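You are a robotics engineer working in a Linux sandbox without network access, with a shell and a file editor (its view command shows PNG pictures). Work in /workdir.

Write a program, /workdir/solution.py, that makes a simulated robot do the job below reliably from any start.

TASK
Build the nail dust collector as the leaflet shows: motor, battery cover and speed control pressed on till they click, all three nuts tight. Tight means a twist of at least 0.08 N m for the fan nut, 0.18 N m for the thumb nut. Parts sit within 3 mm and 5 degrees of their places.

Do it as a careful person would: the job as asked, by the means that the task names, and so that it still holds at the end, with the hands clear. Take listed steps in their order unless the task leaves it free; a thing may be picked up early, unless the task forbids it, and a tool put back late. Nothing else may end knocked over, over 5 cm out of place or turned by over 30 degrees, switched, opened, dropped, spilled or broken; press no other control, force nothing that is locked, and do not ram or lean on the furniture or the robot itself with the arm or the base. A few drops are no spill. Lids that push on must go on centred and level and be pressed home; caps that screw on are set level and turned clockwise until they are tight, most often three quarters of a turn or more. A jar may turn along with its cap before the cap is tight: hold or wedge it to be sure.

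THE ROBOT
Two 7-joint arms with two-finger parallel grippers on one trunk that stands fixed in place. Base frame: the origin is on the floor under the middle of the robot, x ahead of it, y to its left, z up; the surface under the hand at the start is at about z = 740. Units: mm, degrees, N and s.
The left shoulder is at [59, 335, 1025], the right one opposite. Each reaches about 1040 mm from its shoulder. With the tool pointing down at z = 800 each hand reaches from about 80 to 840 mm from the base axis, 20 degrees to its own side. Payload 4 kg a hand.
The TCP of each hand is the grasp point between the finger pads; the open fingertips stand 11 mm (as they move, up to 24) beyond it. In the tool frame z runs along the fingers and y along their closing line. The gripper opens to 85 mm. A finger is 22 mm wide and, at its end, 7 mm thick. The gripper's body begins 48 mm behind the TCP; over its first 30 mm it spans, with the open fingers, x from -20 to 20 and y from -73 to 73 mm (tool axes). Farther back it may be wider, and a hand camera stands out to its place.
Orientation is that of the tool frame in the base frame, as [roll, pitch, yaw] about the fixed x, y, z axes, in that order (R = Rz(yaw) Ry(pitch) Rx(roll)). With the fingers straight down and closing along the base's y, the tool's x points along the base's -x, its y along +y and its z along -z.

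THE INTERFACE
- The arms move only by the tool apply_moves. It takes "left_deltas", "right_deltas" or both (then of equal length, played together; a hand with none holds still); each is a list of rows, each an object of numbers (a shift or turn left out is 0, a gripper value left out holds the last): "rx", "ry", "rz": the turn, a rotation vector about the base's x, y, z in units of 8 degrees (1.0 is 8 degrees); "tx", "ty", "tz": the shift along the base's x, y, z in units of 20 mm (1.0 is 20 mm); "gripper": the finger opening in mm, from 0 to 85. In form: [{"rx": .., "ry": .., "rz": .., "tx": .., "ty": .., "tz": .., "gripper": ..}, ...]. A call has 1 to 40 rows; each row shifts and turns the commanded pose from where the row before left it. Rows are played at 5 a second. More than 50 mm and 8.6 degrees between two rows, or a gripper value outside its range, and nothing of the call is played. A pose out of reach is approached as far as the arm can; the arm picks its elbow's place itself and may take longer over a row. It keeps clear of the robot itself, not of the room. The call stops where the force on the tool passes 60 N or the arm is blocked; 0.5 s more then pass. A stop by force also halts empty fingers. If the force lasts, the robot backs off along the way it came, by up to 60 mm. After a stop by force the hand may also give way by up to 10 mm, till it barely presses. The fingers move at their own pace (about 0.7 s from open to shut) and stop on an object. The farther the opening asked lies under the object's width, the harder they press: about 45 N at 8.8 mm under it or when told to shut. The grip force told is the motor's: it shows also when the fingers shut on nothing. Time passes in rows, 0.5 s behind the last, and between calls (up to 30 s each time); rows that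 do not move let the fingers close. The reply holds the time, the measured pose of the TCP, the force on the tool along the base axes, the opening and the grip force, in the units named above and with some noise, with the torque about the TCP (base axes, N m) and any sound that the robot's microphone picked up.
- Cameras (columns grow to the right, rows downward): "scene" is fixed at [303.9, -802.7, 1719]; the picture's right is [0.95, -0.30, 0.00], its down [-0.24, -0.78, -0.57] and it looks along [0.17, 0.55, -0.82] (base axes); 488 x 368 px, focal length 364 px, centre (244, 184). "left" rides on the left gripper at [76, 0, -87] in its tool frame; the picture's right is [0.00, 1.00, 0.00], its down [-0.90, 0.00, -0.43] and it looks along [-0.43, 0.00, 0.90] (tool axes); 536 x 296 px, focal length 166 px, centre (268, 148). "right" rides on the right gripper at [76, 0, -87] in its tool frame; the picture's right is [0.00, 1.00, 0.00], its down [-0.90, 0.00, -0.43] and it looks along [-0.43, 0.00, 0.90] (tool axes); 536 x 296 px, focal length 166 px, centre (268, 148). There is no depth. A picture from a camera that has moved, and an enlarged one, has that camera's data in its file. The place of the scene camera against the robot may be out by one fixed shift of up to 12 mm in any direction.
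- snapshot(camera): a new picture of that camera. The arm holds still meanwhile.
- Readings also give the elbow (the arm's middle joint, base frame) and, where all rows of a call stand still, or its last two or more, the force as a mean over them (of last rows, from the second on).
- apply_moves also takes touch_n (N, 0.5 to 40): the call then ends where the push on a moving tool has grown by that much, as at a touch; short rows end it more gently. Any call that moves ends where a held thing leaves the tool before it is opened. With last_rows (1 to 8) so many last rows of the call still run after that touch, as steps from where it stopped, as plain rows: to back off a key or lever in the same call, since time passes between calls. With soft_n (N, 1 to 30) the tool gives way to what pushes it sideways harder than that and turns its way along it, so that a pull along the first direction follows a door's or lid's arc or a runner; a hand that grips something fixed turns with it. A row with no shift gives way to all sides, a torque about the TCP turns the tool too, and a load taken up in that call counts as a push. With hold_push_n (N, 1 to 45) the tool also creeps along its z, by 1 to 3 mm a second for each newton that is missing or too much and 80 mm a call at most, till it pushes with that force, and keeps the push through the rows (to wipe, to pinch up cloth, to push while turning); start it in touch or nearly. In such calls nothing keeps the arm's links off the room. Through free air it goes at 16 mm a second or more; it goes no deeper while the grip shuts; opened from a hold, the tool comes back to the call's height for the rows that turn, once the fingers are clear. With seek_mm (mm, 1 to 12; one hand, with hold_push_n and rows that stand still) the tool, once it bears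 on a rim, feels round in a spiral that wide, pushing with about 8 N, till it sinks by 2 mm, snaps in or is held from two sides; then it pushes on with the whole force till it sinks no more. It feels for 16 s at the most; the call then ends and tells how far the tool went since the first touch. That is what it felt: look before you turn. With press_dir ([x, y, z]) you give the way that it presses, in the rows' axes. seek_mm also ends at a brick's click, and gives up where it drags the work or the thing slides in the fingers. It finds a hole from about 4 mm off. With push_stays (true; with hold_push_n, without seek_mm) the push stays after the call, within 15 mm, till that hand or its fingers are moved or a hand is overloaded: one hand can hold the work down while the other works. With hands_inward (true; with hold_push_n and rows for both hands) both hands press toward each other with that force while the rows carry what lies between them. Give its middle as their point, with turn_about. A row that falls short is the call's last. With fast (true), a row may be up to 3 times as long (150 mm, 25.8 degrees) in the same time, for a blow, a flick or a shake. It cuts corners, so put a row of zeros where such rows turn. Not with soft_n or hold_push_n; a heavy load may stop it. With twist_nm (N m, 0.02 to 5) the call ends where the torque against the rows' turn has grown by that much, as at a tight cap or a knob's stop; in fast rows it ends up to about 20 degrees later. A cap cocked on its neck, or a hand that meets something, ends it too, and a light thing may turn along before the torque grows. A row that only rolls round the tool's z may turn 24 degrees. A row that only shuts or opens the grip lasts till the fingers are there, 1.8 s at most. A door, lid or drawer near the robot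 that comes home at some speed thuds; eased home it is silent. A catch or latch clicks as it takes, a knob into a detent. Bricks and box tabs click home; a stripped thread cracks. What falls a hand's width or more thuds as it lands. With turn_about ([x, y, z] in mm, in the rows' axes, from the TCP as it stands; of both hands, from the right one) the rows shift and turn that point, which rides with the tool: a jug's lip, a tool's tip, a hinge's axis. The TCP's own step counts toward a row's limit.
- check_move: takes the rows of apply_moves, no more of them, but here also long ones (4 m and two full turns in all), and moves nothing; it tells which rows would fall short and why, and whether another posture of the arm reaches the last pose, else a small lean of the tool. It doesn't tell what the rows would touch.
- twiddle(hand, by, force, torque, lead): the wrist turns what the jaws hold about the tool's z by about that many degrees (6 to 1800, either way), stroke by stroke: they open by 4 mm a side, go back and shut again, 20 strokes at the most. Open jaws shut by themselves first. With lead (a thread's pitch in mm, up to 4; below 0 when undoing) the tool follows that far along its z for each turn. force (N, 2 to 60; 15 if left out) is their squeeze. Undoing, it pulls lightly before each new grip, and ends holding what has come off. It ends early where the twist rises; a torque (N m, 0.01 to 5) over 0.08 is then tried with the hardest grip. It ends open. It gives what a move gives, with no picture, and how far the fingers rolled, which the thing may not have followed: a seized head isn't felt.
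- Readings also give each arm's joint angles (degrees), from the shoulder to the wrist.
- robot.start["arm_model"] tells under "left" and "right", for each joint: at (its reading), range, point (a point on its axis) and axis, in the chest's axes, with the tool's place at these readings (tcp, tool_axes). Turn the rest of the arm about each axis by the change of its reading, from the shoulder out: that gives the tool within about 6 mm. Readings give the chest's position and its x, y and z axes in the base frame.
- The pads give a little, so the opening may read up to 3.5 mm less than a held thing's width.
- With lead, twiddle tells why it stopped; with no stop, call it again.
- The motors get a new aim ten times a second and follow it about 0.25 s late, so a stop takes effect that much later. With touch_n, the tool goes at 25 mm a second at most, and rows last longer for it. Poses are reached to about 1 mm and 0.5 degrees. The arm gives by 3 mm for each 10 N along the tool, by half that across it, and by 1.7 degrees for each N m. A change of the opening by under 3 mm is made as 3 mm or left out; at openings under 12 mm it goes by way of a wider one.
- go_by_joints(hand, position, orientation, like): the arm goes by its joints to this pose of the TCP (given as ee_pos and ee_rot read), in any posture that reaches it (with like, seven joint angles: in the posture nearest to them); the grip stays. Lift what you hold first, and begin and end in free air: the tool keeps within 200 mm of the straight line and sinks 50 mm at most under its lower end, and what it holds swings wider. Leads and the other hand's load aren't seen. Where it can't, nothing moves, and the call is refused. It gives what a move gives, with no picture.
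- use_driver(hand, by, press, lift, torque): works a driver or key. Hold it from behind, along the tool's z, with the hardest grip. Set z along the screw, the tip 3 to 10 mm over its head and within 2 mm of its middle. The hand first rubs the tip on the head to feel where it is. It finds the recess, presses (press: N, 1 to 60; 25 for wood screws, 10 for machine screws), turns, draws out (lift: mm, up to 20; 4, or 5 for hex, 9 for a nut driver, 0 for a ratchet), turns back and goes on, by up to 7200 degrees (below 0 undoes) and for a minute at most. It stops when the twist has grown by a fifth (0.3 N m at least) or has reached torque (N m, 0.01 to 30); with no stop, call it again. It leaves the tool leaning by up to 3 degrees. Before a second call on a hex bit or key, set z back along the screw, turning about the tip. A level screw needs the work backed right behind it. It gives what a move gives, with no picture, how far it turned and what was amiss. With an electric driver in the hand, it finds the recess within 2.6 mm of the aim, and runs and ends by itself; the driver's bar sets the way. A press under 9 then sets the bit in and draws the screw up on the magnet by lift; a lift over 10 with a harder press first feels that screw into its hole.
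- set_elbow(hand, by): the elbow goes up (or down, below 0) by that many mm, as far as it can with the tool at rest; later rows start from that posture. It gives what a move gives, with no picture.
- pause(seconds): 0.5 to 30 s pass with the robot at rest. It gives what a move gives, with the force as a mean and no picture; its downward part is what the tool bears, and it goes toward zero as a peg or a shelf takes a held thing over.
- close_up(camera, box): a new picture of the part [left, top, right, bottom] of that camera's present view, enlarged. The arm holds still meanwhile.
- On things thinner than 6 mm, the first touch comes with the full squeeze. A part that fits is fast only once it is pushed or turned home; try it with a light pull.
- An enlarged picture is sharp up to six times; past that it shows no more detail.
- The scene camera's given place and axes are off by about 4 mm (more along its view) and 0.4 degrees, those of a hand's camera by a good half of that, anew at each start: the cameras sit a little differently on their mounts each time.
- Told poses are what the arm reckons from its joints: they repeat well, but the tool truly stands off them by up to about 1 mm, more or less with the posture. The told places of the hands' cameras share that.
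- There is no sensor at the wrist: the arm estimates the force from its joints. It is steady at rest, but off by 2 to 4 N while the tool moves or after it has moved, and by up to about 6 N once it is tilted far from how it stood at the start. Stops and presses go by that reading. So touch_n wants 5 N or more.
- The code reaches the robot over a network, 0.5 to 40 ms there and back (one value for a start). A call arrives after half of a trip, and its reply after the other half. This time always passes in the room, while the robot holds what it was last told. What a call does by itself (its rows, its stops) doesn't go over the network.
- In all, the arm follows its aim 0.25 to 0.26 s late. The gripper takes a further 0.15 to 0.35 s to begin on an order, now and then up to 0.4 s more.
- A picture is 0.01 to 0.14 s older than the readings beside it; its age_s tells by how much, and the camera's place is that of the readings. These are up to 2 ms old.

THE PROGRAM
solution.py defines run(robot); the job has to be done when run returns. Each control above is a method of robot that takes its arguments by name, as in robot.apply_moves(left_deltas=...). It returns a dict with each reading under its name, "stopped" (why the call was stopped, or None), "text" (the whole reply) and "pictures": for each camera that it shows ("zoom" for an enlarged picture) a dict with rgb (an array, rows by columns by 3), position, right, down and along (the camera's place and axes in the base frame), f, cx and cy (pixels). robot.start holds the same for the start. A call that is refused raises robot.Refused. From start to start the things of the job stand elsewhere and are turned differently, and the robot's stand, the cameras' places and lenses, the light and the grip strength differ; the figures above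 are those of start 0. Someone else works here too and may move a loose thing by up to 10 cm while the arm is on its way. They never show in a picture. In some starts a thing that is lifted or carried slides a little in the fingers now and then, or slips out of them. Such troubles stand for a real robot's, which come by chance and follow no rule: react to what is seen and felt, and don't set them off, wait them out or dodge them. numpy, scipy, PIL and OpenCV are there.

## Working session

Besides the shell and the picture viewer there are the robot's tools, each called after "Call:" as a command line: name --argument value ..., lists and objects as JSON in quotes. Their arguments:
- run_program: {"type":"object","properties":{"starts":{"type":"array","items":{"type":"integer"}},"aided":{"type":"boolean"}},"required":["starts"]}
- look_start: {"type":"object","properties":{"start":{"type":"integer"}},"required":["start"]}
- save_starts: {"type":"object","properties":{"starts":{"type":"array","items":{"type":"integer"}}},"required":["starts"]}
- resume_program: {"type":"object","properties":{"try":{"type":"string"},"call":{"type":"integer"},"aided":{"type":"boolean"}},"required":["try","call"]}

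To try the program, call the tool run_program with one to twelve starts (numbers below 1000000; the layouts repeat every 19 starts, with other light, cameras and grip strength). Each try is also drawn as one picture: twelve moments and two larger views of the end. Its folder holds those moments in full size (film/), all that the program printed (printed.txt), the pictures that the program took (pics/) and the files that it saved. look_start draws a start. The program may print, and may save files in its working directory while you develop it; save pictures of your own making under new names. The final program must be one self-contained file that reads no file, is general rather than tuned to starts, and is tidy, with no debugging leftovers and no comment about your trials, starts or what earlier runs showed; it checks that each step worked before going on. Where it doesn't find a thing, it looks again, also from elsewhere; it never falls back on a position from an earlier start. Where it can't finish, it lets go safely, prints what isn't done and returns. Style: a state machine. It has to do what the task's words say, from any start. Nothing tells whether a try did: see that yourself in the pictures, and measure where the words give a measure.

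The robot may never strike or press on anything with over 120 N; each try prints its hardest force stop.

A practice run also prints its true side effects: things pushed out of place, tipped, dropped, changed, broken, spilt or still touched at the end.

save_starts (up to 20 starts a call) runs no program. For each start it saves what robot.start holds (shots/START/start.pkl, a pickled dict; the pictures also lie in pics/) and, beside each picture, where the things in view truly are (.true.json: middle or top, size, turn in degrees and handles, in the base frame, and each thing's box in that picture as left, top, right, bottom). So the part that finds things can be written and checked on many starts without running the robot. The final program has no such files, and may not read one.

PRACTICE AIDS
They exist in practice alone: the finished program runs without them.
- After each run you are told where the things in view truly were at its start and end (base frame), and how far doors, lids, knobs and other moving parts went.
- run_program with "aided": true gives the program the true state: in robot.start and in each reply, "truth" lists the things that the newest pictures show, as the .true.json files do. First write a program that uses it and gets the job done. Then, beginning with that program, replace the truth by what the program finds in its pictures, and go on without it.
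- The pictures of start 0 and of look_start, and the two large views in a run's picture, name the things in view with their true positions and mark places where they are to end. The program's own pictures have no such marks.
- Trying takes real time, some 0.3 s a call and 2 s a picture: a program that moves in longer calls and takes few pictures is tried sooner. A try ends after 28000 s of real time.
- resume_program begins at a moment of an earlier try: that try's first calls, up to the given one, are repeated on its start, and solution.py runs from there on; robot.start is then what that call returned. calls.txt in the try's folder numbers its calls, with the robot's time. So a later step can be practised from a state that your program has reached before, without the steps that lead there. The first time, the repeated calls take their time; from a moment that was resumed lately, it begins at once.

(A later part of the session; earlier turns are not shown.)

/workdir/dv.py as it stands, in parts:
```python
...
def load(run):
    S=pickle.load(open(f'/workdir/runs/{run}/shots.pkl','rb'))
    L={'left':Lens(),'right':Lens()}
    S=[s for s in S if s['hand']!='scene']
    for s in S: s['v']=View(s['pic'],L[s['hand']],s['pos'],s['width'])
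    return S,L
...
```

```bash
cd /workdir && cat src/f_job.py
```

```text
# ----------------------------------------------------------------------------
# The job
# ----------------------------------------------------------------------------

State = enum.Enum("State", "SURVEY CALIBRATE PLAN SIGHT APPROACH GRASP CARRY SET_DOWN INSERT "
                           "SCREW RELEASE TAMP CHECK RECOVER RESUME FINISH END")

ABOVE_ALL = TABLE + 132
SURVEY_HEIGHT = TABLE + 430
STATIONS = ((420, 250), (730, 200), (730, -400), (420, -400))
MORE_STATIONS = ((600, -620), (330, -80), (760, -100), (600, 420), (840, -420), (300, -600), (840, 200))
MOST_TRIES = 24


def ring_search():
    """Level offsets to try, from the middle outward."""
    return [np.zeros(3), *level(np.vstack([ring(0.9, 6), ring(1.8, 10)]), 0)]


class Job:
    """The state machine; each state is a method that returns the next state."""

    def __init__(self, robot):
        self.ear = Ear()
        self.arms = [Arm(robot, name, self.ear) for name in HANDS]
        self.world = World()
        self.views = []
        self.move = None
        self.first_seat = None
        self.thread_left = 0.0
        self.tries = 0
        self.reason = "too many tries"

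    def run(self):
        state = State.SURVEY
        while state is not State.END and self.tries < MOST_TRIES + 12:
            try:
                state = getattr(self, state.name.lower())()
            except (Trouble, ValueError, cv2.error) as trouble:
                print(f"{state.name.lower()}: {trouble}")
                if isinstance(trouble, Slipped):
                    self.move.part.pose = self.arm.pose @ self.move.grasp.inverse()
                self.tries += 1
                self.reason, state = str(trouble), State.RECOVER
        left = [step.kind.name for step in STEPS[self.world.done:]]
        print(f"Not done: {', '.join(left)} ({self.reason})." if left else "The dust collector is built.")

    # Moving about ------------------------------------------------------------

    def held(self):
        """The part in the hand, brought to its present pose, or None."""
        if not self.arm.held_width:
            return None
        self.move.part.pose = self.arm.pose @ self.move.grasp.inverse()
        return self.move.part

    def goal(self):
        """Where the part of the present move is to go."""
        return self.world.housing.pose @ self.move.goal if self.move.final else self.move.goal

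    def travel(self, arm, goal):
        """Takes a hand to above the goal: over all things, and round the leaflet."""
        hang = max(25.0, norm(self.move.grasp.p)) if arm.held_width else 25.0
        over = goal.at_height(max(goal.p[2], ABOVE_ALL + hang))
        leaflet = self.world.first(LEAFLET)
        front = leaflet.pose.p[0] - 10 if leaflet else math.inf

        def in_front(pose):
            beyond = pose.p[0] - front - max(pose.p[2] - ABOVE_ALL - hang, 0)
            return pose.shifted(vec(-beyond, 0, 0)) if beyond > 5 else pose

        arm.rise(ABOVE_ALL + hang)
        if in_front(arm.command) is not arm.command:
            arm.glide(in_front(arm.command))
        arm.jump(in_front(over))
        if in_front(over) is not over:
            arm.glide(over)

    def park(self, arm):
        berth = Pose((300, math.copysign(480, arm.kinematics.shoulder[1]), TABLE + 260), tool_down(0))
        if norm(arm.command.p - berth.p) > 20:
            self.travel(arm, berth)

    def employ(self, arm):
        """Makes way for this arm."""
        for other in self.arms:
            if other is not arm:
                self.park(other)
        self.arm = arm

    def put_back(self):
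        """Changes the present move to one that sets the part down on a free spot."""
        move = self.move
        attitude = upright(0, 0, TABLE) if move.final else Pose(UP * move.goal.p[2], move.goal.R)
        instead = plan_set_down(self.world, self.arm, self.held(), [(0.0, move.grasp)], attitude, lambda pose: 0.0)
        if instead is None:
            raise Trouble(f"there was no room to set the {move.part.kind.name} down")
        self.move = instead
        return State.CARRY

    def press_home(self):
        """Bears down ever harder till the catch takes."""
        arm = self.arm
        for force in (20, 28, 36, 45):
            if not self.ear.latched:
                arm.push(force)
        for _ in range(4):
            if not self.ear.latched and arm.force < 52:
                arm.line(arm.command.shifted(arm.bearing * 1.5))
                arm.settle()
        arm.push(3)
        if not self.ear.latched:
            raise Trouble(f"there was no click under the {self.world.step.kind.name}")

    # Looking -----------------------------------------------------------------

    def view_from(self, spot):
        """Takes a view of the table from high above a spot, by the nearer hand."""
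        self.employ(min(self.arms, key=lambda arm: norm(arm.kinematics.shoulder[:2] - spot)))
        R = tool_down(0, 11)
        self.travel(self.arm, Pose(vec(*spot, SURVEY_HEIGHT) - R @ CAMERA.p, R))
        self.views.append(self.arm.overview())
        if self.world.calibrated:
            self.world.review(self.views[-1])

    def look_round(self, point):
        """Takes stock of what lies about a point under the hand."""
        view = self.arm.look(level(ring(170, 8, point[:2]), TABLE))
        self.world.review(view, self.held())
        self.world.discover([view], SURE)

    def locate(self, thing, play):
        """Fits a thing that should be under the hand, within that play of its pose."""
        view = self.arm.look(thing.cloud, max(play[:3]) + 4)
        self.held()
        return view, fit([view], thing, self.world.things(but=thing), play)

    def locate_housing(self):
        """Makes sure of the housing's pose from above it, unless too much of it is hidden."""
        housing = self.world.housing
        _, found = self.locate(housing, housing.play(8, 3))
        if found.seen > 0.25 and found.support < 0.5:
            self.world.lose(housing)
            raise Trouble("the housing was not where it had been")
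        if found.seen > 0.25:
            housing.pose = found.pose

    def seat_in_hand(self, searching):
        """The pose in the tool frame at which the held part is seen; far from the expected one if clearly so."""
        self.arm.settle()
        part, tool = self.held(), self.arm.pose
        view = self.arm.look(part.cloud[np.linalg.norm(part.cloud - tool.p, axis=1) < 95], 10)
        if searching:
            part = Thing(part.kind, tool @ self.first_seat)
        found = fit([view], part, [], (1.2, 0.6, 1.2, 0, 2, 0), tool)
        far = fit([view], part, [], (9, 0.6, 9, 0, 16, 0), tool) if searching else found
        return tool.inverse() @ (far if far.support > found.support + 0.1 else found).pose

    def follow_slide(self):
        """Corrects the grasp if the part has slid in the fingers; returns by how much it has turned."""
        seat, grasp = self.seat_in_hand(True), self.move.grasp
        slide = seat @ self.first_seat.inverse()
        turn = norm(to_rotvec(slide.R))
        if turn < 2.5:
            slide = Pose(slide.p * (np.abs(slide.p) > 1.5))
        if norm(slide.p) > 2.3 or turn >= 2.5:
            print(f"the {self.move.part.kind.name} has slid in the fingers")
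            corrected = grasp @ slide.inverse()
            grasp.p, grasp.R, self.first_seat = corrected.p, orthonormal(corrected.R), seat
        return turn

    # States ------------------------------------------------------------------

    def survey(self):
        """Looks for what is lacking: where it was last, then all over the table."""
        world, self.views = self.world, []
        needed = (HOUSING, world.step.kind) if world.calibrated else (HOUSING,)
        if world.calibrated and world.lost_at is not None:
            self.view_from(world.lost_at[:2])
            world.discover(self.views, SURE)
            if not world.lacking():
                return State.PLAN
        for spots in [STATIONS] + [[spot] for spot in MORE_STATIONS]:
            for spot in spots:
                self.view_from(spot)
            world.discover(self.views, SURE)
            world.discover(self.views, LIKELY)
            world.lost_at = None
            if all(map(world.first, needed)):
                return State.PLAN if world.calibrated else State.CALIBRATE
        kind = next(kind for kind in needed if not world.first(kind))
        world.known, world.missed = [], []
        self.tries += MOST_TRIES // 2
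        raise Trouble(f"the {kind.name} was not found")

    def calibrate(self):
        """Each hand looks at the housing from three sides to learn how its camera sits."""
        world, housing = self.world, self.world.housing
        centre = housing.pose(vec(-25, -35, 40))
        for arm in sorted(self.arms, key=lambda arm: arm is not self.arm):
            self.employ(arm)
            views, arm.lens.mount = [], CAMERA
            for turn in (-120, 0, 120):
                R = tool_down(arm.kinematics.azimuth(centre) + turn)
                tool = Pose(centre + UP * 150 - 15 * R[:, 0], R)
                self.travel(arm, arm.kinematics.within_reach(tool, centre) or tool)
                views.append(arm.look(housing.cloud, 16))
            found = calibrate(views, housing, world.things(but=housing))
            if found.support < 0.55:
                arm.lens.mount = CAMERA
                world.lose(housing)
                raise Trouble("the housing looked different from different sides")
            housing.pose = found.pose
        world.calibrated = True
        world.discover(self.views, SURE)
        world.area = ConvexHull(np.vstack([t.cloud[:, :2] for t in world.known if t.kind is not LEAFLET]))
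        world.discover(self.views, LIKELY)
        return State.PLAN

    def plan(self):
        """Chooses the next move for the present step."""
        world, self.move = self.world, None
        self.tries += 1
        if world.done == len(STEPS) or self.tries > MOST_TRIES:
            return State.FINISH
        if world.lost_at is not None or not (world.calibrated and world.housing and world.first(world.step.kind)):
            return State.SURVEY
        self.move = plan_move(world, self.arms, self.arm)
        if self.move is None:
            world.lose(world.first(world.step.kind))
            raise Trouble(f"there was no room to take the {world.step.kind.name}")
        self.employ(self.move.arm)
        blocks_view = self.move.final and self.move.part.shape.radius > 60
        return State.SIGHT if blocks_view else State.APPROACH

    def sight(self):
        """Looks at the place before a part that would hide it is in the hand."""
        self.travel(self.arm, self.goal() @ self.move.grasp)
        self.locate_housing()
        return State.APPROACH

    def approach(self):
        """Goes over the part and makes sure that it and its neighbours are still there."""
        part, before = self.move.part, set(self.world.known)
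        self.travel(self.arm, part.pose @ self.move.grasp)
        self.look_round(part.pose.p)
        return State.GRASP if set(self.world.known) == before else State.PLAN

    def grasp(self):
        """Looks closely at the part and at what stands near the fingers' way, and takes it."""
        world, arm, part, grasp = self.world, self.arm, self.move.part, self.move.grasp
        hand = Body(hand_shape(grasp.opening), part.pose @ grasp)
        clear = part.top + 8 - hand.bottom
        arm.lower(hand.pose.raised(clear + 15), grasp.opening)
        for thing in [t for t in world.loose if t is not part and hand.gap([t]) < 8] + [part]:
            view, found = self.locate(thing, thing.play(6, 7))
            if found.support > 0.35:
                thing.pose = found.pose
            elif thing is part:
                world.lose(part)
                raise Trouble(f"the {part.kind.name} was not where it had been seen")
        if part.kind is BATTERY and part.pose.tilt > 45 and shows_minus(view, part):
            part.pose = part.pose @ Pose(UP * 64, rot_y(180))
            return State.PLAN
        tool = part.pose @ grasp
        if room_for(arm, tool, grasp.opening, world.things(but=part)) < 0.5:
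            return State.PLAN
        arm.lower(tool.raised(clear))
        arm.lower(tool)
        arm.hold(grasp.width)
        grasp.p = grasp(tool.inverse()(arm.pose.p) * vec(1, 0, 1))
        self.first_seat = self.seat_in_hand(False)
        arm.line(arm.command.raised(clear), step=12)
        return State.CARRY

    def carry(self):
        """Takes the part to above its goal; a nut arrives wound back for its first stroke."""
        world, arm, move = self.world, self.arm, self.move
        wind = STROKE / 2 if move.final and world.step.screws else 0.0
        self.travel(arm, self.goal() @ upright(0, 0, 0, -wind) @ move.grasp)
        if wind:
            arm.roll(-wind)
        if move.final:
            self.locate_housing()
            return State.INSERT
        self.look_round(move.goal.p)
        hand = Body(hand_shape(move.grasp.opening), move.goal @ move.grasp)
        if min(body.gap(world.things(but=move.part)) for body in (hand, Body(move.part.shape, move.goal))) < 2:
            raise Trouble("the spot on the table was taken")
        return State.SET_DOWN

    def set_down(self):
        """Stands the part on the table by feel and lets go of it."""
        world, arm, move = self.world, self.arm, self.move
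        world.shunned.append(Thing(move.part.kind, move.goal))
        arm.line((move.goal @ move.grasp).raised(85), step=25)
        arm.lower((move.goal @ move.grasp).raised(22))
        self.follow_slide()
        tool = move.goal @ move.grasp
        arm.creep(tool.raised(10))
        arm.line(arm.command.raised(-18), step=2, touch=6)
        if abs(arm.pose.p[2] - tool.p[2]) > 6:
            raise Trouble("the part did not come down on the table")
        arm.let_go(move.grasp.opening)
        world.shunned.pop()
        move.part.pose = move.goal
        arm.line(arm.command.raised(70), step=12)
        return State.PLAN

    def insert(self):
        """Lowers the part till it bears; where that is on a rim, it tries again beside."""
        arm, step = self.arm, self.world.step
        arm.lower((self.goal() @ self.move.grasp).raised(step.entry + 16))
        if self.follow_slide() >= 2.5:
            return self.put_back()
        seat = self.goal() @ self.move.grasp
        self.ear.latched, self.thread_left = not step.clicks, step.rest
        for offset in ring_search():
            tool = seat.shifted(offset)
            arm.creep(tool.raised(step.entry + 8))
            arm.creep(tool.raised(step.entry + 4))
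            if step.sinks:
                arm.line(arm.command.raised(-4), step=2, touch=6)
                return State.RELEASE
            if not arm.line(arm.command.at_height(tool.p[2] + step.rest - 12), step=2.5, touch=7):
                raise Trouble("the part met nothing where it should rest")
            if step.rest + 3 < arm.pose.p[2] - seat.p[2] < step.entry - 4:
                arm.push(14)
            if arm.pose.p[2] - seat.p[2] < step.rest + min(3, (step.entry - step.rest) / 2):
                return State.SCREW if step.screws else State.RELEASE
            arm.line(arm.command.at_height(tool.p[2] + step.entry + 12), step=10)
        raise Trouble(f"the {step.kind.name} did not go in")

    def screw(self):
        """Turns the nut stroke by stroke till its twist has stopped the hand twice running."""
        arm, move = self.arm, self.move
        move.placed = True
        start, turns, stops = arm.command.at_height(arm.pose.p[2]), 0.0, 0
        shallow = move.grasp.p[2] - move.part.kind.tips - fingertip(move.grasp.width)
        while turns < self.thread_left + 3:
            brisk = turns < self.thread_left - 2.3
            arm.line(start.raised(-min(turns, self.thread_left)).shifted(arm.bearing * 5 * GIVE))
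            went = arm.roll(STROKE, STROKE / 360, *((24, 0.45) if brisk else (8, 0.28)))
            turns += went / 360
            stops = 0 if not arm.stopped else stops + 1 if went < 40 else 1
            if stops >= (3 if turns > self.thread_left - 1.2 else 5):
                return State.RELEASE
            arm.let_go(move.grasp.width + 8)
            arm.roll(-went)
            if shallow > 1.5:
                start, shallow = start.raised(-shallow), 0.0
            arm.line(start.raised(-min(turns, self.thread_left)))
            arm.hold(move.grasp.width)
            if not self.ear.latched:
                self.press_home()
        raise Trouble(f"the {move.part.kind.name} did not get tight")

    def release(self):
        """Lets go of the part in its place and draws the fingers off it."""
        arm, step, move = self.arm, self.world.step, self.move
        move.placed = True
        if arm.force > 9:
            arm.push(3)
        arm.let_go(move.grasp.opening - 6 * (not step.sinks))
        move.part.pose = self.goal()
        arm.line(arm.command.at_height(move.part.top + step.rest + fingertip(0) + 8), step=10)
        return State.TAMP if step.clicks or step.sinks or not self.ear.latched else State.CHECK

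    def tamp(self):
        """Presses on the part with the fingertips till it is down and latched."""
        arm, step = self.arm, self.world.step
        opening, height = step.kind.shoulder
        down = self.goal().p[2] + height + fingertip(opening)
        arm.grip(opening)
        arm.line(arm.command.at_height(down - 6), step=2.5, touch=6)
        if not self.ear.latched:
            self.press_home()
        if step.clicks or arm.pose.p[2] > down + 2:
            arm.push(15)
            arm.push(3)
        high = arm.pose.p[2] - down
        arm.line(arm.command.at_height(self.move.part.top + fingertip(0) + 25), step=10)
        arm.grip(60)
        if abs(high) > 3:
            raise Trouble(f"the {step.kind.name} did not go down")
        return State.CHECK

    def check(self):
        """Looks whether the part sits in its place."""
        world, part = self.world, self.move.part
        self.arm.rise(ABOVE_ALL + 25)
        self.locate_housing()
        part.pose = self.goal()
        _, found = self.locate(part, part.play(5, 8))
        if found.support < 0.3:
            raise Trouble(f"the {part.kind.name} was not seen in its place")
        print(f"the {part.kind.name} is in")
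        world.known.remove(part)
        world.done += 1
        self.tries = 0
        return State.PLAN

    def recover(self):
        """Gets the hand clear after a trouble, and puts back what it still holds."""
        arm, move = self.arm, self.move
        if arm.held_width and self.tries > MOST_TRIES + 6:
            arm.line(arm.command.at_height(TABLE), step=5, touch=6)
            arm.let_go(move.grasp.opening)
        low = arm.held_width and arm.pose.p[2] < ABOVE_ALL
        if arm.held_width and move.placed or low and arm.line(arm.command.raised(45), step=5, touch=10):
            arm.let_go(move.grasp.opening - 6)
        if arm.held_width:
            return self.put_back()
        if move and arm.opening > move.grasp.width - 5:
            arm.grip(max(arm.opening, move.grasp.opening - 6))
        arm.rise(ABOVE_ALL + 25)
        at_place = move and move.final and self.world.housing and norm((arm.pose.p - self.goal().p)[:2]) < 25
        if at_place and self.tries < MOST_TRIES:
            return State.RESUME
        if move:
            self.world.lose(move.part)
        return State.PLAN

    def resume(self):
        """Looks whether the part has stayed at its place, and takes up its fastening again."""
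        arm, step, move = self.arm, self.world.step, self.move
        arm.grip(move.grasp.opening)
        self.travel(arm, self.goal() @ upright(0, 0, 0, -STROKE / 2 * step.screws) @ move.grasp)
        if step.screws:
            arm.roll(-STROKE / 2)
        self.locate_housing()
        move.part.pose = self.goal().raised(step.rest / 2)
        _, found = self.locate(move.part, (0.3, 0.3, step.rest / 2 + 1, 0, 0, step.kind.turn / 2 * step.kind.round))
        if found.support < 0.5 or norm((found.pose.p - self.goal().p)[:2]) > 2.5:
            self.world.lose(move.part)
            return State.PLAN
        self.thread_left = float(np.clip(found.pose.p[2] - self.goal().p[2], 0, step.rest))
        self.ear.latched &= move.placed or not step.clicks
        move.part.pose, move.placed = self.goal(), True
        if not step.screws:
            arm.lower((self.goal() @ move.grasp).at_height(move.part.top + step.rest + fingertip(0) + 8))
            return State.TAMP
        arm.lower((self.goal() @ move.grasp).raised(self.thread_left))
        arm.hold(move.grasp.width)
        return State.SCREW

    def finish(self):
        for arm in self.arms:
            self.park(arm)
        return State.END


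def run(robot):
    Job(robot).run()
```

```bash
cd /workdir && cat src/dev_truth.py src/dev_shim.py src/dev_job.py src/dev_drop.py; cat t_ex.py; cat lg.sh
```

```text
NAMES={'collector housing':HOUSING,'battery rack':RACK,'fan motor':MOTOR,'fan wheel':FAN,'fan nut':FAN_NUT,'battery':BATTERY,'battery cover':COVER,'speed control':KNOB,'pleated filter':FILTER,'top grille':GRILLE,'thumb nut':THUMB_NUT,'wrist pad':PAD}
def true_pose(t):
    k=NAMES[t['name']]; c=vec(*t['centre']); z=t['foot_top_z'][0]
    if k is HOUSING: return Pose(vec(c[0],c[1],TABLE)+rot_z(t['yaw']+90)@vec(25,35,0),rot_z(t['yaw']+90))
    if k in (MOTOR,BATTERY) and t['tilt']>60:
        R=rot_z(t['yaw'])@rot_y(90); return Pose(vec(c[0],c[1],TABLE+k.width/2)-R[:,2]*t['size'][2]/2,R)
    return upright(c[0],c[1],z,t['yaw']+(90 if k is COVER else 0))


# ---- dev shim ----
import pickle, time as _time
np.set_printoptions(precision=1, suppress=True, linewidth=200)
DEV = dict(tag='', truth={}, clock=0.0, calls=0, shots=0, last_truth=None)
def log(*a):
    with open('log.txt', 'a') as f: print('%6.1f' % DEV['clock'], *a, file=f)
class Proxy:
    def __init__(s, robot):
        s._r = robot; s.start = robot.start; s.Refused = robot.Refused
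    def __getattr__(s, name):
        fn = getattr(s._r, name)
        def call(**kw):
            DEV['calls'] += 1
            try: o = fn(**kw)
            except s._r.Refused as e:
                log('   #%d' % DEV['calls'], name, 'REFUSED', str(e)[:300]); raise
            if 'truth' in o and name in ('close_up', 'snapshot'): DEV['last_truth'] = o['truth']; DEV.setdefault('recent', []).extend(o['truth'])
            if 'clock' in o: DEV['clock'] = o['clock']
            if name in ('close_up', 'snapshot'): return o
            h = kw.get('hand') or ('left' if 'left_deltas' in kw else 'right')
            rows = kw.get(h + '_deltas')
            d = ''
            if rows:
                t = [sum(r.get(k, 0) for r in rows) * u for k, u in (('tx', 20), ('ty', 20), ('tz', 20), ('rz', 8))]
                d = '%dr d(%.1f %.1f %.1f rz%.0f)' % (len(rows), *t) + (' g%.0f' % rows[0]['gripper'] if 'gripper' in rows[0] else '')
            opt = {k: v for k, v in kw.items() if 'deltas' not in k and k not in ('hand', 'position', 'orientation', 'like')}
            heard = [l for l in o['text'].splitlines() if l.startswith('heard')]
            R = Rotation.from_euler('xyz', o[h + '_ee_rot'], True).as_matrix()
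            log('   #%d' % DEV['calls'], h[0], name[:5], d, opt or '', '->', np.array(o[h + '_ee_pos']), 'yaw %.1f ln %.1f' % (heading(R[:, 0]), 180 - Pose(R=R).tilt), 'F', np.array(o[h + '_ft_force']), 'Mz %.2f' % o[h + '_wrist_torque'][2],
                'w %.1f/%.0f' % (o[h + '_width'], o[h + '_finger_force']), ('q' + str(np.round(o[h + '_joint angles']).astype(int))) if name != 'apply_moves' else '', 'STOP:' + str(o['stopped'])[:70] if o.get('stopped') else '', *heard,
                'REACH' if 'out of reach' in o['text'] else '')
            return o
        return call
_view_init = View.__init__
def _recording_init(self, picture, lens, position, opening):
    _view_init(self, picture, lens, position, opening)
    truth = list({(t['name'], tuple(t['centre'])): t for t in DEV.pop('recent', [])}.values())
    self.truth = truth
    hand = getattr(lens, 'hand', '')
    pic = dict(picture); pic['rgb'] = cv2.imencode('.png', np.asarray(pic['rgb']))[1].tobytes()
    with open('shots.pks', 'ab') as f:
        pickle.dump(dict(hand=hand, tag=DEV['tag'], pic=pic, pos=np.array(position), width=opening, truth=truth, mount=(lens.mount.p, lens.mount.R), call=DEV['calls'], n=DEV['shots'], extra=DEV.get('extra')), f)
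    self.n = DEV['shots']; DEV['shots'] += 1
View.__init__ = _recording_init
_arm_init = Arm.__init__
def _named_init(self, robot, name, ear):
    _arm_init(self, robot, name, ear); self.lens.hand = name
Arm.__init__ = _named_init


# ---- dev: logging of the job ----
import traceback, os
_fit, _calibrate = fit, calibrate
def _truth_near(view, kind, pose):
    c = [t for t in getattr(view, 'truth', []) if NAMES.get(t['name']) is kind]
    mid = pose(kind.shape.cloud.max(0) / 2 + kind.shape.cloud.min(0) / 2)
    return min(c, key=lambda t: norm(vec(*t['centre']) - mid), default=None), mid
def fit(views, body, others, play, frame=None):
    f = _fit(views, body, others, play, frame)
    if DEV.get('quiet'): return f
    kind = getattr(body, 'kind', None); ref = frame or body.pose
    d = ref.inverse() @ f.pose @ body.pose.inverse() @ ref
    t, mid = _truth_near(views[0], kind, f.pose) if kind else (None, None)
    log('  FIT', 'inhand' if frame else '', kind.name if kind else '?', 'v%d' % views[0].n, 'sup %.2f seen %.2f' % (f.support, f.seen), 'd', d.p.round(2).tolist(), to_rotvec(d.R).round(1).tolist(), 'at', f.pose.p, 'yaw %.1f' % f.pose.yaw,
        ('| truth-fit %s tilt %s yaw %s z %s' % ((vec(*t['centre']) - mid).round(1).tolist(), t['tilt'], t['yaw'], t['foot_top_z'])) if t else '')
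    with open('fits.pks', 'ab') as o:
        pickle.dump(dict(n=views[0].n, kind=kind.name, pose=(body.pose.p, body.pose.R), play=play, frame=None if frame is None else (frame.p, frame.R), out=(f.pose.p, f.pose.R), support=f.support, seen=f.seen, tag=DEV['tag'],
                         others=[(x.kind.name, x.pose.p, x.pose.R) for x in others]), o)
    return f
def calibrate(views, housing, others):
    DEV['quiet'] = True; f = _calibrate(views, housing, others); DEV['quiet'] = False
    d = CAMERA.inverse() @ views[0].lens.mount
    log('  CALIB sup %.2f' % f.support, f.pose.p, 'yaw %.2f' % f.pose.yaw, 'mount', d.p.round(2).tolist(), to_rotvec(d.R).round(2).tolist()); return f
def _wrap_state(name):
    fn = getattr(Job, name)
    def state(self):
        DEV['tag'] = '%s %d' % (name, self.world.done); DEV['job'] = self
        log('==', name.upper(), self.world.done, STEPS[self.world.done].kind.name if self.world.done < len(STEPS) else '')
        if DEV['clock'] > DEV.get('limit', 3000) and name != 'finish': self.reason = 'dev time limit'; return State.FINISH
        if self.world.done >= DEV.get('stop_after', 99) and name == 'plan': return State.FINISH
        t0 = _time.process_time()
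        try: out = fn(self)
        except Trouble as e:
            log('!! TROUBLE', type(e).__name__, e); raise
        if name == 'plan' and self.move:
            m = self.move; log('  MOVE', m.arm.name, m.part.kind.name, 'final' if m.final else 'to %s' % m.goal.p, 'from', m.part.pose.p, 'lean %.0f > %.0f' % (180 - (m.part.pose @ m.grasp).tilt, 180 - (m.goal @ m.grasp).tilt), 'w', m.grasp.width, 'cpu %.1f' % (_time.process_time() - t0))
        return out
    setattr(Job, name, state)
for _s in State:
    if _s is not State.END: _wrap_state(_s.name.lower())
def _logged(name):
    fn = getattr(World, name)
    def logged(self, views, arg=None):
        before = list(self.known); t0 = _time.process_time(); DEV['quiet'] = True
        V = views if isinstance(views, list) else [views]; lack = self.lacking()
        if name == 'review' or lack:
            with open('stock.pks', 'ab') as o:
                pickle.dump(dict(what=name, views=[v.n for v in V], done=self.done, known=[(x.kind.name, x.pose.p, x.pose.R) for x in self.known], arg=self.known.index(arg) if isinstance(arg, Thing) else arg, tag=DEV['tag']), o)
        fn(self, views, arg); DEV['quiet'] = False
        def told(t):
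            tr, mid = None, None
            c = [_truth_near(v, t.kind, t.pose) for v in V]; c = [(norm((vec(*a['centre']) - m)[:2]), a['tilt']) for a, m in c if a]
            return '%s(%.0f,%.0f,t%.0f|%s)' % (t.kind.name, *t.pose.p[:2], t.pose.tilt, 'e%.0f t%d' % min(c) if c else '-')
        gone, new = [told(t) for t in before if t not in self.known], [told(t) for t in self.known if t not in before]
        if name == 'review' or lack:
            log('  ' + name.upper(), '' if name == 'review' else arg, ['v%d' % v.n for v in V], *(['GONE'] + gone if gone else []), *(['NEW'] + new if new else []), *(['LACK'] + [k.name for k in self.lacking()] if self.lacking() else []), 'cpu %.1f' % (_time.process_time() - t0))
    setattr(World, name, logged)
_logged('review'); _logged('discover')
_has_slid = Job.follow_slide
def _logged_slid(self):
    first = self.first_seat; seats = []; fn = self.seat_in_hand
    self.seat_in_hand = lambda x: seats.append(fn(x)) or seats[-1]
    try: out = _has_slid(self)
    finally: del self.seat_in_hand
    d = seats[0] @ first.inverse()
    log('  SLIDE', self.move.part.kind.name, 'True' if out >= 2.5 or abs(d.p[2]) > 2 else 'False', d.p.round(2).tolist(), to_rotvec(d.R).round(1).tolist()); return out
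Job.follow_slide = _logged_slid
def run(robot):
    job = Job(Proxy(robot))
    try: job.run()
    except Exception:
        log(traceback.format_exc()); print(traceback.format_exc()[-600:])
    log('END', job.world.done)


# ---- dev: drop experiment ----
import random
def run(robot):
    r = Proxy(robot); job = Job(r); world = job.world
    rng = random.Random(int(os.getcwd().split('start')[-1]) + 1000)
    state = State.SURVEY
    while state is not State.PLAN: state = getattr(job, state.name.lower())()
    def truth_all():
        o = r.snapshot(camera='scene'); T = list(o['truth']); T += r.snapshot(camera=job.arm.name)['truth']
        return list({(t['name'], tuple(t['centre'])): t for t in T}.values())
    World.things = lambda self, but=None: [t for t in self.known + self.fallen if t is not but]
    world.fallen = []
    for index in range(len(STEPS)):
        world.done = index; job.tries = 0; world.lost_at = None
        for attempt in range(4):
            try:
                if not world.first(world.step.kind): break
                job.move = plan_move(world, job.arms, job.arm)
                if job.move is None: break
                job.employ(job.move.arm); move, arm = job.move, job.arm
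                if job.approach() is not State.GRASP or job.grasp() is not State.CARRY: continue
                if not move.final and rng.random() < 0.6:
                    job.carry(); job.set_down(); continue
                before = truth_all(); u = rng.uniform(0.0, 1.05)
                hang = max(25.0, norm(move.grasp.p)); arm.rise(ABOVE_ALL + hang)
                goal = (job.goal() @ move.grasp).at_height(ABOVE_ALL + hang); a = arm.command
                turn = to_rotvec(goal.R @ a.R.T) * (not move.final)
                n = max(2, math.ceil(norm(goal.p - a.p) / 28), math.ceil(norm(turn) / 6)); k = min(n, max(0, round(u * n) - 1))
                row = dict(zip(('tx', 'ty', 'tz', 'rx', 'ry', 'rz'), map(float, [*((goal.p - a.p) / n / 20), *(turn / n / 8)])))
                rows = [dict(row) for _ in range(n)] + [dict(STILL), dict(STILL)]; rows[k]['gripper'] = move.grasp.width + 5.0
                arm.held_width = None
                arm._play(rows[:40], Pose(goal.p, from_rotvec(turn) @ a.R)); at = arm.pose.p
                r.pause(seconds=3)
                job.park(arm); after = truth_all()
                def changed(A, B): return [t for t in A if not any(s['name'] == t['name'] and norm(vec(*s['centre']) - t['centre']) < 3 and abs(s['tilt'] - t['tilt']) < 5 for s in B)]
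                new = changed(after, before); H = world.housing.pose.inverse()
                log('DROP', move.part.kind.name, 'u %.2f' % u, 'from', H(a.p)[:2].round().tolist(), '|', *['%s %s z%s t%d;' % (t['name'], H(vec(*t['centre']))[:2].round().astype(int).tolist(), [int(z - TABLE) for z in t['foot_top_z']], t['tilt']) for t in new])
                world.known.remove(move.part)
                mine = [t for t in new if NAMES.get(t['name']) is move.part.kind]
                if mine:
                    t = min(mine, key=lambda t: norm(vec(*t['centre']) - at)); c = vec(*t['centre'])
                    DEV['tag'] = 'drop %d' % index; DEV['extra'] = dict(target=t, known=[(x.kind.name, x.pose.p, x.pose.R) for x in world.things()])
                    job.employ(min(job.arms, key=lambda arm: norm(arm.kinematics.shoulder[:2] - c[:2]))); arm = job.arm; arm.grip(85)
                    job.move = None; R = tool_down(0, 11)
                    job.travel(arm, Pose(vec(*c[:2], SURVEY_HEIGHT) - R @ CAMERA.p, R)); arm.overview()
                    for turn in (-120, 0, 120):
                        R = tool_down(arm.kinematics.azimuth(c) + turn); tool = Pose(vec(*c[:2], ABOVE_ALL + 30) - 15 * R[:, 0], R)
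                        job.travel(arm, arm.kinematics.within_reach(tool, c) or tool)
                        arm.look(level(ring(move.part.shape.radius + 10, 8, c[:2]), c[2]), 10)
                    DEV['extra'] = None
                    world.fallen.append(Thing(move.part.kind, true_pose(t)))
                for t in new:
                    for x in list(world.loose):
                        if NAMES.get(t['name']) is x.kind and t not in mine and norm(x.pose.p[:2] - t['centre'][:2]) < 60 and t['tilt'] > 10:
                            world.known.remove(x); world.fallen.append(Thing(x.kind, true_pose(t)))
                break
            except Trouble as e:
                log('!! TROUBLE', e)
                try:
                    if job.arm.held_width: job.arm.grip(85)
                    job.arm.rise(ABOVE_ALL + 25)
                except Trouble: pass
            except Exception:
                log(traceback.format_exc()); break
    log('END')
from sh import *
import dv
D=pickle.load(open('v/drops.pkl','rb')); ims=[]; rng=np.random.default_rng(0)
args=[a for a in sys.argv[1:] if a[0]!='-']
ids=[int(a) for a in args if a.isdigit()]+[i for a in args for i,d in enumerate(D) if not a.isdigit() and (a=='all' or d['target']['name'].endswith(a))]
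if '-v' in sys.argv: dv.DEBUG=True
def views_of(d):
    V=[shot(s) for s in d['shots']]; colours_of(V[0])
    for v in V: v.lens.table_hue=V[0].lens.table_hue
    return V
out=[]
for i in ids:
    d=D[i]; V=views_of(d); T=d['target']; kind=NAMES[T['name']]; c=vec(*T['centre'])
    others=[Thing(KINDS[k],Pose(p,R)) for k,p,R in d['known']]
    guess=Thing(kind,upright(*(c[:2]+rng.normal(size=2)*5),TABLE,rng.uniform(0,360)))
    t=time.time(); f=examine(V[1:],guess,others)
    if f is None: s='NONE'
    else:
        e=f.middle-c; bad=norm(e)>3.5 or abs(f.pose.tilt-T['tilt'])>7
        s='%s e%.0f t%.0f m%.2f'%('BAD' if bad else 'ok',norm(e),f.pose.tilt,examine.merit)
    out.append('%d %s t%d z%d: %s (%.0fs)'%(i,kind.name[-6:],T['tilt'],max(0,T['foot_top_z'][0]-740),s,time.time()-t))
    if '-v' in sys.argv: print(out[-1],c)
    for v in V[1:]: ims.append(text(np.ascontiguousarray((draw(v,f,others,1) if f else v.rgb)[:,120:416]),'%d'%i))
print(' | '.join(out))
if '-p' in sys.argv: mont(ims,'v/a.png',6,.8)
#!/bin/bash
# lg.sh run [from-pattern] [n]
f=/workdir/runs/$1/log.txt
if [ -n "$2" ]; then awk -v p="$2" 'f||$0~p{f=1;print}' $f | head -${3:-60}; else cat $f; fi | cut -c1-${W:-220}
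```

```bash
cd /workdir && for d in runs/028_*; do echo -n "$(basename $d): pops $(grep -c 'pop' $d/log.txt); "; done; echo; python3 - <<'E'
import pickle,collections
D=pickle.load(open('v/drops.pkl','rb'))
c=collections.defaultdict(list)
for d in D:
    T=d['target']; c[T['name']].append('%d%s'%(T['tilt'],'^' if T['foot_top_z'][0]>743 else ''))
for k,v in c.items(): print(k,' '.join(sorted(v,key=lambda s:int(s.strip('^')))))
E
grep -n "== INSERT 1[12]" runs/028_start23/log.txt runs/028_start32/log.txt
```

```text
028_start19: pops 1; 028_start22: pops 2; 028_start23: pops 3; 028_start27: pops 0; 028_start28: pops 5; 028_start31: pops 1; 028_start32: pops 7; 028_start33: pops 5; 028_start34: pops 2; 028_start35: pops 1; 028_start36: pops 4; 028_start37: pops 1; 
fan motor 0 0 0 0 90 90 90
fan wheel 0 0 0 0^ 0 0 2 12^ 167 180^
fan nut 0 0 0^ 0^ 0^ 0^ 90 90 152^
battery 0^ 0^ 90^ 90 90 90 90^ 90 90^ 90 90 90 90 90 90 90^ 90 90 90 90^ 90^ 90 90
battery cover 0 0 90 167 180
pleated filter 0 0 0 0 0^ 0 7 15 37^ 37^ 41^ 90 167 170
top grille 0 0 0 7 11^ 11^
thumb nut 0^ 0^ 0 0 32^ 56 90 90 180^ 180
wrist pad 0 0 8 10
speed control 0^ 0 88 88^ 88 180
runs/028_start23/log.txt:765: 958.9 == INSERT 11 thumb nut
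runs/028_start23/log.txt:905:1170.0 == INSERT 12 thumb nut
runs/028_start23/log.txt:1021:1284.4 == INSERT 12 thumb nut
runs/028_start32/log.txt:798: 993.5 == INSERT 11 thumb nut
```

View /workdir/start0/pics/000_scene.png

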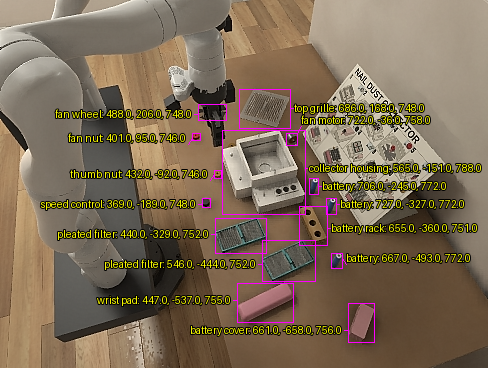

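```bash
cd /workdir && sed -n '1021,1046p' runs/028_start23/log.txt | cut -c1-170; echo; sed -n '798,812p' runs/028_start32/log.txt | cut -c1-170; for d in runs/028_*; do echo -n "$(basename $d): $(grep -c 'heard.* pop' $d/log.txt); "; done
```

```text
1284.4 == INSERT 12 thumb nut
1285.8    #848 r apply 4r d(0.6 -0.0 -19.0 rz-0) {'touch_n': 10} -> [ 639.9 -194.4  878.3] yaw 157.3 ln 0.3 F [-0.4 -1.6 -1. ] Mz 0.24 w 25.7/37   
1286.9    #849 r apply 3r d(0.0 0.0 0.0 rz0)  -> [ 639.9 -194.1  878.5] yaw 157.3 ln 0.3 F [-0.4 -1.4 -1.1] Mz 0.24 w 25.7/37   
1286.9   FIT inhand thumb nut v135 sup 0.79 seen 0.64 d [-1.02, -0.14, 0.93] [-0.0, 0.4, -0.0] at [ 640.6 -194.5  850.5] yaw 127.3 | truth-fit [0.3, -0.5, 2.7] tilt 180 y
1286.9   FIT inhand thumb nut v135 sup 0.86 seen 0.65 d [-2.56, -0.07, 3.58] [-0.0, -0.9, -0.0] at [ 642.6 -195.3  847.9] yaw 127.3 | truth-fit [-1.6, 0.3, 5.3] tilt 180 
1286.9   SLIDE thumb nut False [-1.02, -0.14, 0.93] [-0.0, 0.4, -0.0]
1288.2    #851 r apply 2r d(0.3 -0.2 -8.0 rz0) {'touch_n': 10} -> [ 640.1 -194.1  870. ] yaw 157.3 ln 0.3 F [ 0.  -0.4 -0.3] Mz 0.18 w 25.7/37   
1288.9    #852 r apply 1r d(0.0 -0.1 -4.0 rz0) {'touch_n': 10} -> [ 640.7 -195.2  866.2] yaw 157.3 ln 0.3 F [ 0.3  0.3 -1.8] Mz 0.16 w 25.7/36   
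1290.4    #853 r apply 9r d(0.0 0.0 -20.6 rz0) {'touch_n': 7} -> [ 640.1 -194.9  862.7] yaw 157.3 ln 0.3 F [ 0.1  0.8 -0.1] Mz 0.19 w 25.7/36  STOP:stopped in row 5 (righ
1291.3    #854 r apply 2r d(0.0 0.0 12.0 rz0)  -> [ 640.3 -194.9  874.5] yaw 157.3 ln 0.3 F [ 0.1 -0.1 -1.5] Mz -0.03 w 25.7/37   
1292.0    #855 r apply 1r d(0.8 0.4 -4.0 rz0) {'touch_n': 10} -> [ 640.9 -194.3  870.6] yaw 157.3 ln 0.3 F [ 0.4 -0.9  0. ] Mz 0.19 w 25.7/37   
1292.7    #856 r apply 1r d(0.1 -0.1 -4.0 rz0) {'touch_n': 10} -> [ 640.7 -194.4  866. ] yaw 157.3 ln 0.3 F [ 1.2 -1.2 -0.6] Mz 0.12 w 25.7/36   
1294.3    #857 r apply 9r d(0.0 0.0 -20.6 rz0) {'touch_n': 7} -> [ 640.9 -194.6  862.8] yaw 157.3 ln 0.3 F [ 1.3 -0.2  0. ] Mz 0.12 w 25.7/37  STOP:stopped in row 5 (righ
1295.2    #858 r apply 2r d(0.0 0.0 11.9 rz0)  -> [ 641.4 -194.1  874.8] yaw 157.3 ln 0.2 F [ 0.2  0.1 -1.1] Mz -0.09 w 25.7/37   
1295.9    #859 r apply 1r d(-0.6 0.6 -4.0 rz0) {'touch_n': 10} -> [ 640.8 -193.6  870.5] yaw 157.3 ln 0.3 F [ 1.3 -0.5 -1.3] Mz 0.02 w 25.7/36   
1296.7    #860 r apply 1r d(-0.0 0.1 -4.0 rz0) {'touch_n': 10} -> [ 640.9 -193.8  866.3] yaw 157.3 ln 0.3 F [ 1.  -1.3 -1.1] Mz 0.21 w 25.7/37   
1298.2    #861 r apply 9r d(0.0 0.0 -20.6 rz0) {'touch_n': 7} -> [ 641.  -194.   862.6] yaw 157.3 ln 0.3 F [ 0.4  0.1 -1.1] Mz 0.26 w 25.7/37  STOP:stopped in row 5 (righ
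1299.2    #862 r apply 2r d(0.0 0.0 12.1 rz0)  -> [ 640.9 -193.5  874.9] yaw 157.3 ln 0.2 F [ 0.3 -0.3 -3. ] Mz -0.06 w 25.7/36   
1299.9    #863 r apply 1r d(-1.0 -0.0 -4.0 rz0) {'touch_n': 10} -> [ 639.6 -193.7  870.5] yaw 157.3 ln 0.3 F [ 1.7 -0.7 -1.7] Mz 0.24 w 25.7/36   
1300.6    #864 r apply 1r d(0.2 0.1 -4.0 rz0) {'touch_n': 10} -> [ 639.8 -193.7  866.5] yaw 157.3 ln 0.3 F [ 1.9 -0.9 -0.7] Mz 0.17 w 25.7/37   
1302.2    #865 r apply 9r d(0.0 0.0 -20.6 rz0) {'touch_n': 7} -> [ 639.8 -193.4  862.5] yaw 157.3 ln 0.3 F [ 1.7 -0.5 -0.9] Mz 0.21 w 25.7/36  STOP:stopped in row 5 (righ
1303.1    #866 r apply 2r d(0.0 0.0 12.2 rz0)  -> [ 639.7 -193.1  874.9] yaw 157.3 ln 0.2 F [ 1.1 -0.3 -1.5] Mz 0.06 w 25.7/36   
1304.0    #867 r apply 1r d(-0.4 -1.0 -4.0 rz0) {'touch_n': 10} -> [ 639.6 -194.7  870.7] yaw 157.3 ln 0.3 F [ 0.4  0.7 -1.2] Mz 0.23 w 25.7/37   
1304.7    #868 r apply 1r d(-0.2 0.3 -4.0 rz0) {'touch_n': 10} -> [ 639.5 -194.4  867. ] yaw 157.3 ln 0.3 F [-0.5 -0.2 -1.4] Mz 0.34 w 25.7/36   
1306.3    #869 r apply 9r d(0.0 0.0 -20.6 rz0) {'touch_n': 7} -> [ 639.9 -194.7  862.5] yaw 157.2 ln 0.3 F [-1.1  1.  -1.6] Mz 0.24 w 25.1/36  STOP:stopped in row 6 (righ
1307.3    #870 r apply 2r d(0.0 0.0 12.2 rz0)  -> [ 639.  -194.4  874.7] yaw 157.3 ln 0.3 F [-1.3  0.4 -3.5] Mz -0.04 w 25.1/36   

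 993.5 == INSERT 11 thumb nut
 994.8    #656 l apply 4r d(0.2 -0.2 -19.0 rz-0) {'touch_n': 10} -> [539.2  62.5 877.8] yaw 114.8 ln 0.1 F [-0.2 -0.8 -0.3] Mz 0.20 w 25.6/42   
 996.0    #657 l apply 3r d(0.0 0.0 0.0 rz0)  -> [539.2  62.4 878.2] yaw 114.8 ln 0.1 F [-0.1 -0.6 -0.1] Mz 0.20 w 25.6/42   
 996.0   FIT inhand thumb nut v120 sup 0.86 seen 0.66 d [-1.16, 0.07, 0.79] [0.0, 0.7, -0.0] at [539.6  61.7 850.5] yaw -95.2 | truth-fit [0.3, -0.6, 1.7] tilt 180 yaw -2
 996.0   FIT inhand thumb nut v120 sup 0.88 seen 0.66 d [-2.63, 0.1, 3.22] [-0.0, -0.1, -0.0] at [540.4  60.  848. ] yaw -95.2 | truth-fit [-0.4, 1.0, 4.2] tilt 180 yaw -
 996.0   SLIDE thumb nut False [-1.16, 0.07, 0.79] [0.0, 0.7, -0.0]
 997.0    #659 l apply 2r d(-0.0 0.1 -8.0 rz0) {'touch_n': 10} -> [538.9  63.  870.1] yaw 114.8 ln 0.1 F [-0.9 -0.6 -0.7] Mz 0.23 w 25.6/42   
 997.7    #660 l apply 1r d(0.1 -0.3 -4.0 rz0) {'touch_n': 10} -> [539.1  62.9 866.4] yaw 114.8 ln 0.1 F [-0.1 -1.1 -0.9] Mz 0.23 w 25.6/42   
 999.2    #661 l apply 9r d(0.0 0.0 -20.6 rz0) {'touch_n': 7} -> [539.5  62.7 861.4] yaw 114.8 ln 0.1 F [-0.8 -1.5 -0.5] Mz 0.07 w 25.6/42  STOP:stopped in row 5 (left ha
1000.1    #662 l apply 2r d(0.0 0.0 13.1 rz0)  -> [539.5  62.4 874.9] yaw 114.8 ln 0.1 F [-0.3 -1.8 -0.9] Mz -0.34 w 25.6/42   
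1000.8    #663 l apply 1r d(0.7 0.2 -4.0 rz0) {'touch_n': 10} -> [539.5  62.5 871.1] yaw 114.8 ln 0.1 F [ 0.  -2.1 -0.2] Mz -0.01 w 25.6/42   
1001.5    #664 l apply 1r d(0.3 0.0 -4.0 rz0) {'touch_n': 10} -> [540.5  62.2 867. ] yaw 114.8 ln 0.1 F [ 0.8 -2.2  0.5] Mz 0.19 w 25.6/43   
1003.1    #665 l apply 9r d(0.0 0.0 -20.6 rz0) {'touch_n': 7} -> [539.8  62.6 861.8] yaw 114.8 ln 0.1 F [-0.2 -1.1  0.5] Mz 0.16 w 25.6/42  STOP:stopped in row 5 (left ha
1004.0    #666 l apply 2r d(0.0 0.0 12.7 rz0)  -> [540.7  62.4 875.4] yaw 114.8 ln 0.1 F [ 0.1 -1.3 -1.3] Mz -0.12 w 25.6/42   
1004.7    #667 l apply 1r d(-0.9 0.8 -4.0 rz0) {'touch_n': 10} -> [539.1  63.6 870.1] yaw 114.8 ln 0.1 F [-0.2 -2.1 -1.6] Mz 0.18 w 25.6/42   
028_start19: 1; 028_start22: 2; 028_start23: 3; 028_start27: 0; 028_start28: 5; 028_start31: 1; 028_start32: 7; 028_start33: 5; 028_start34: 2; 028_start35: 1; 028_start36: 4; 028_start37: 1; 
```

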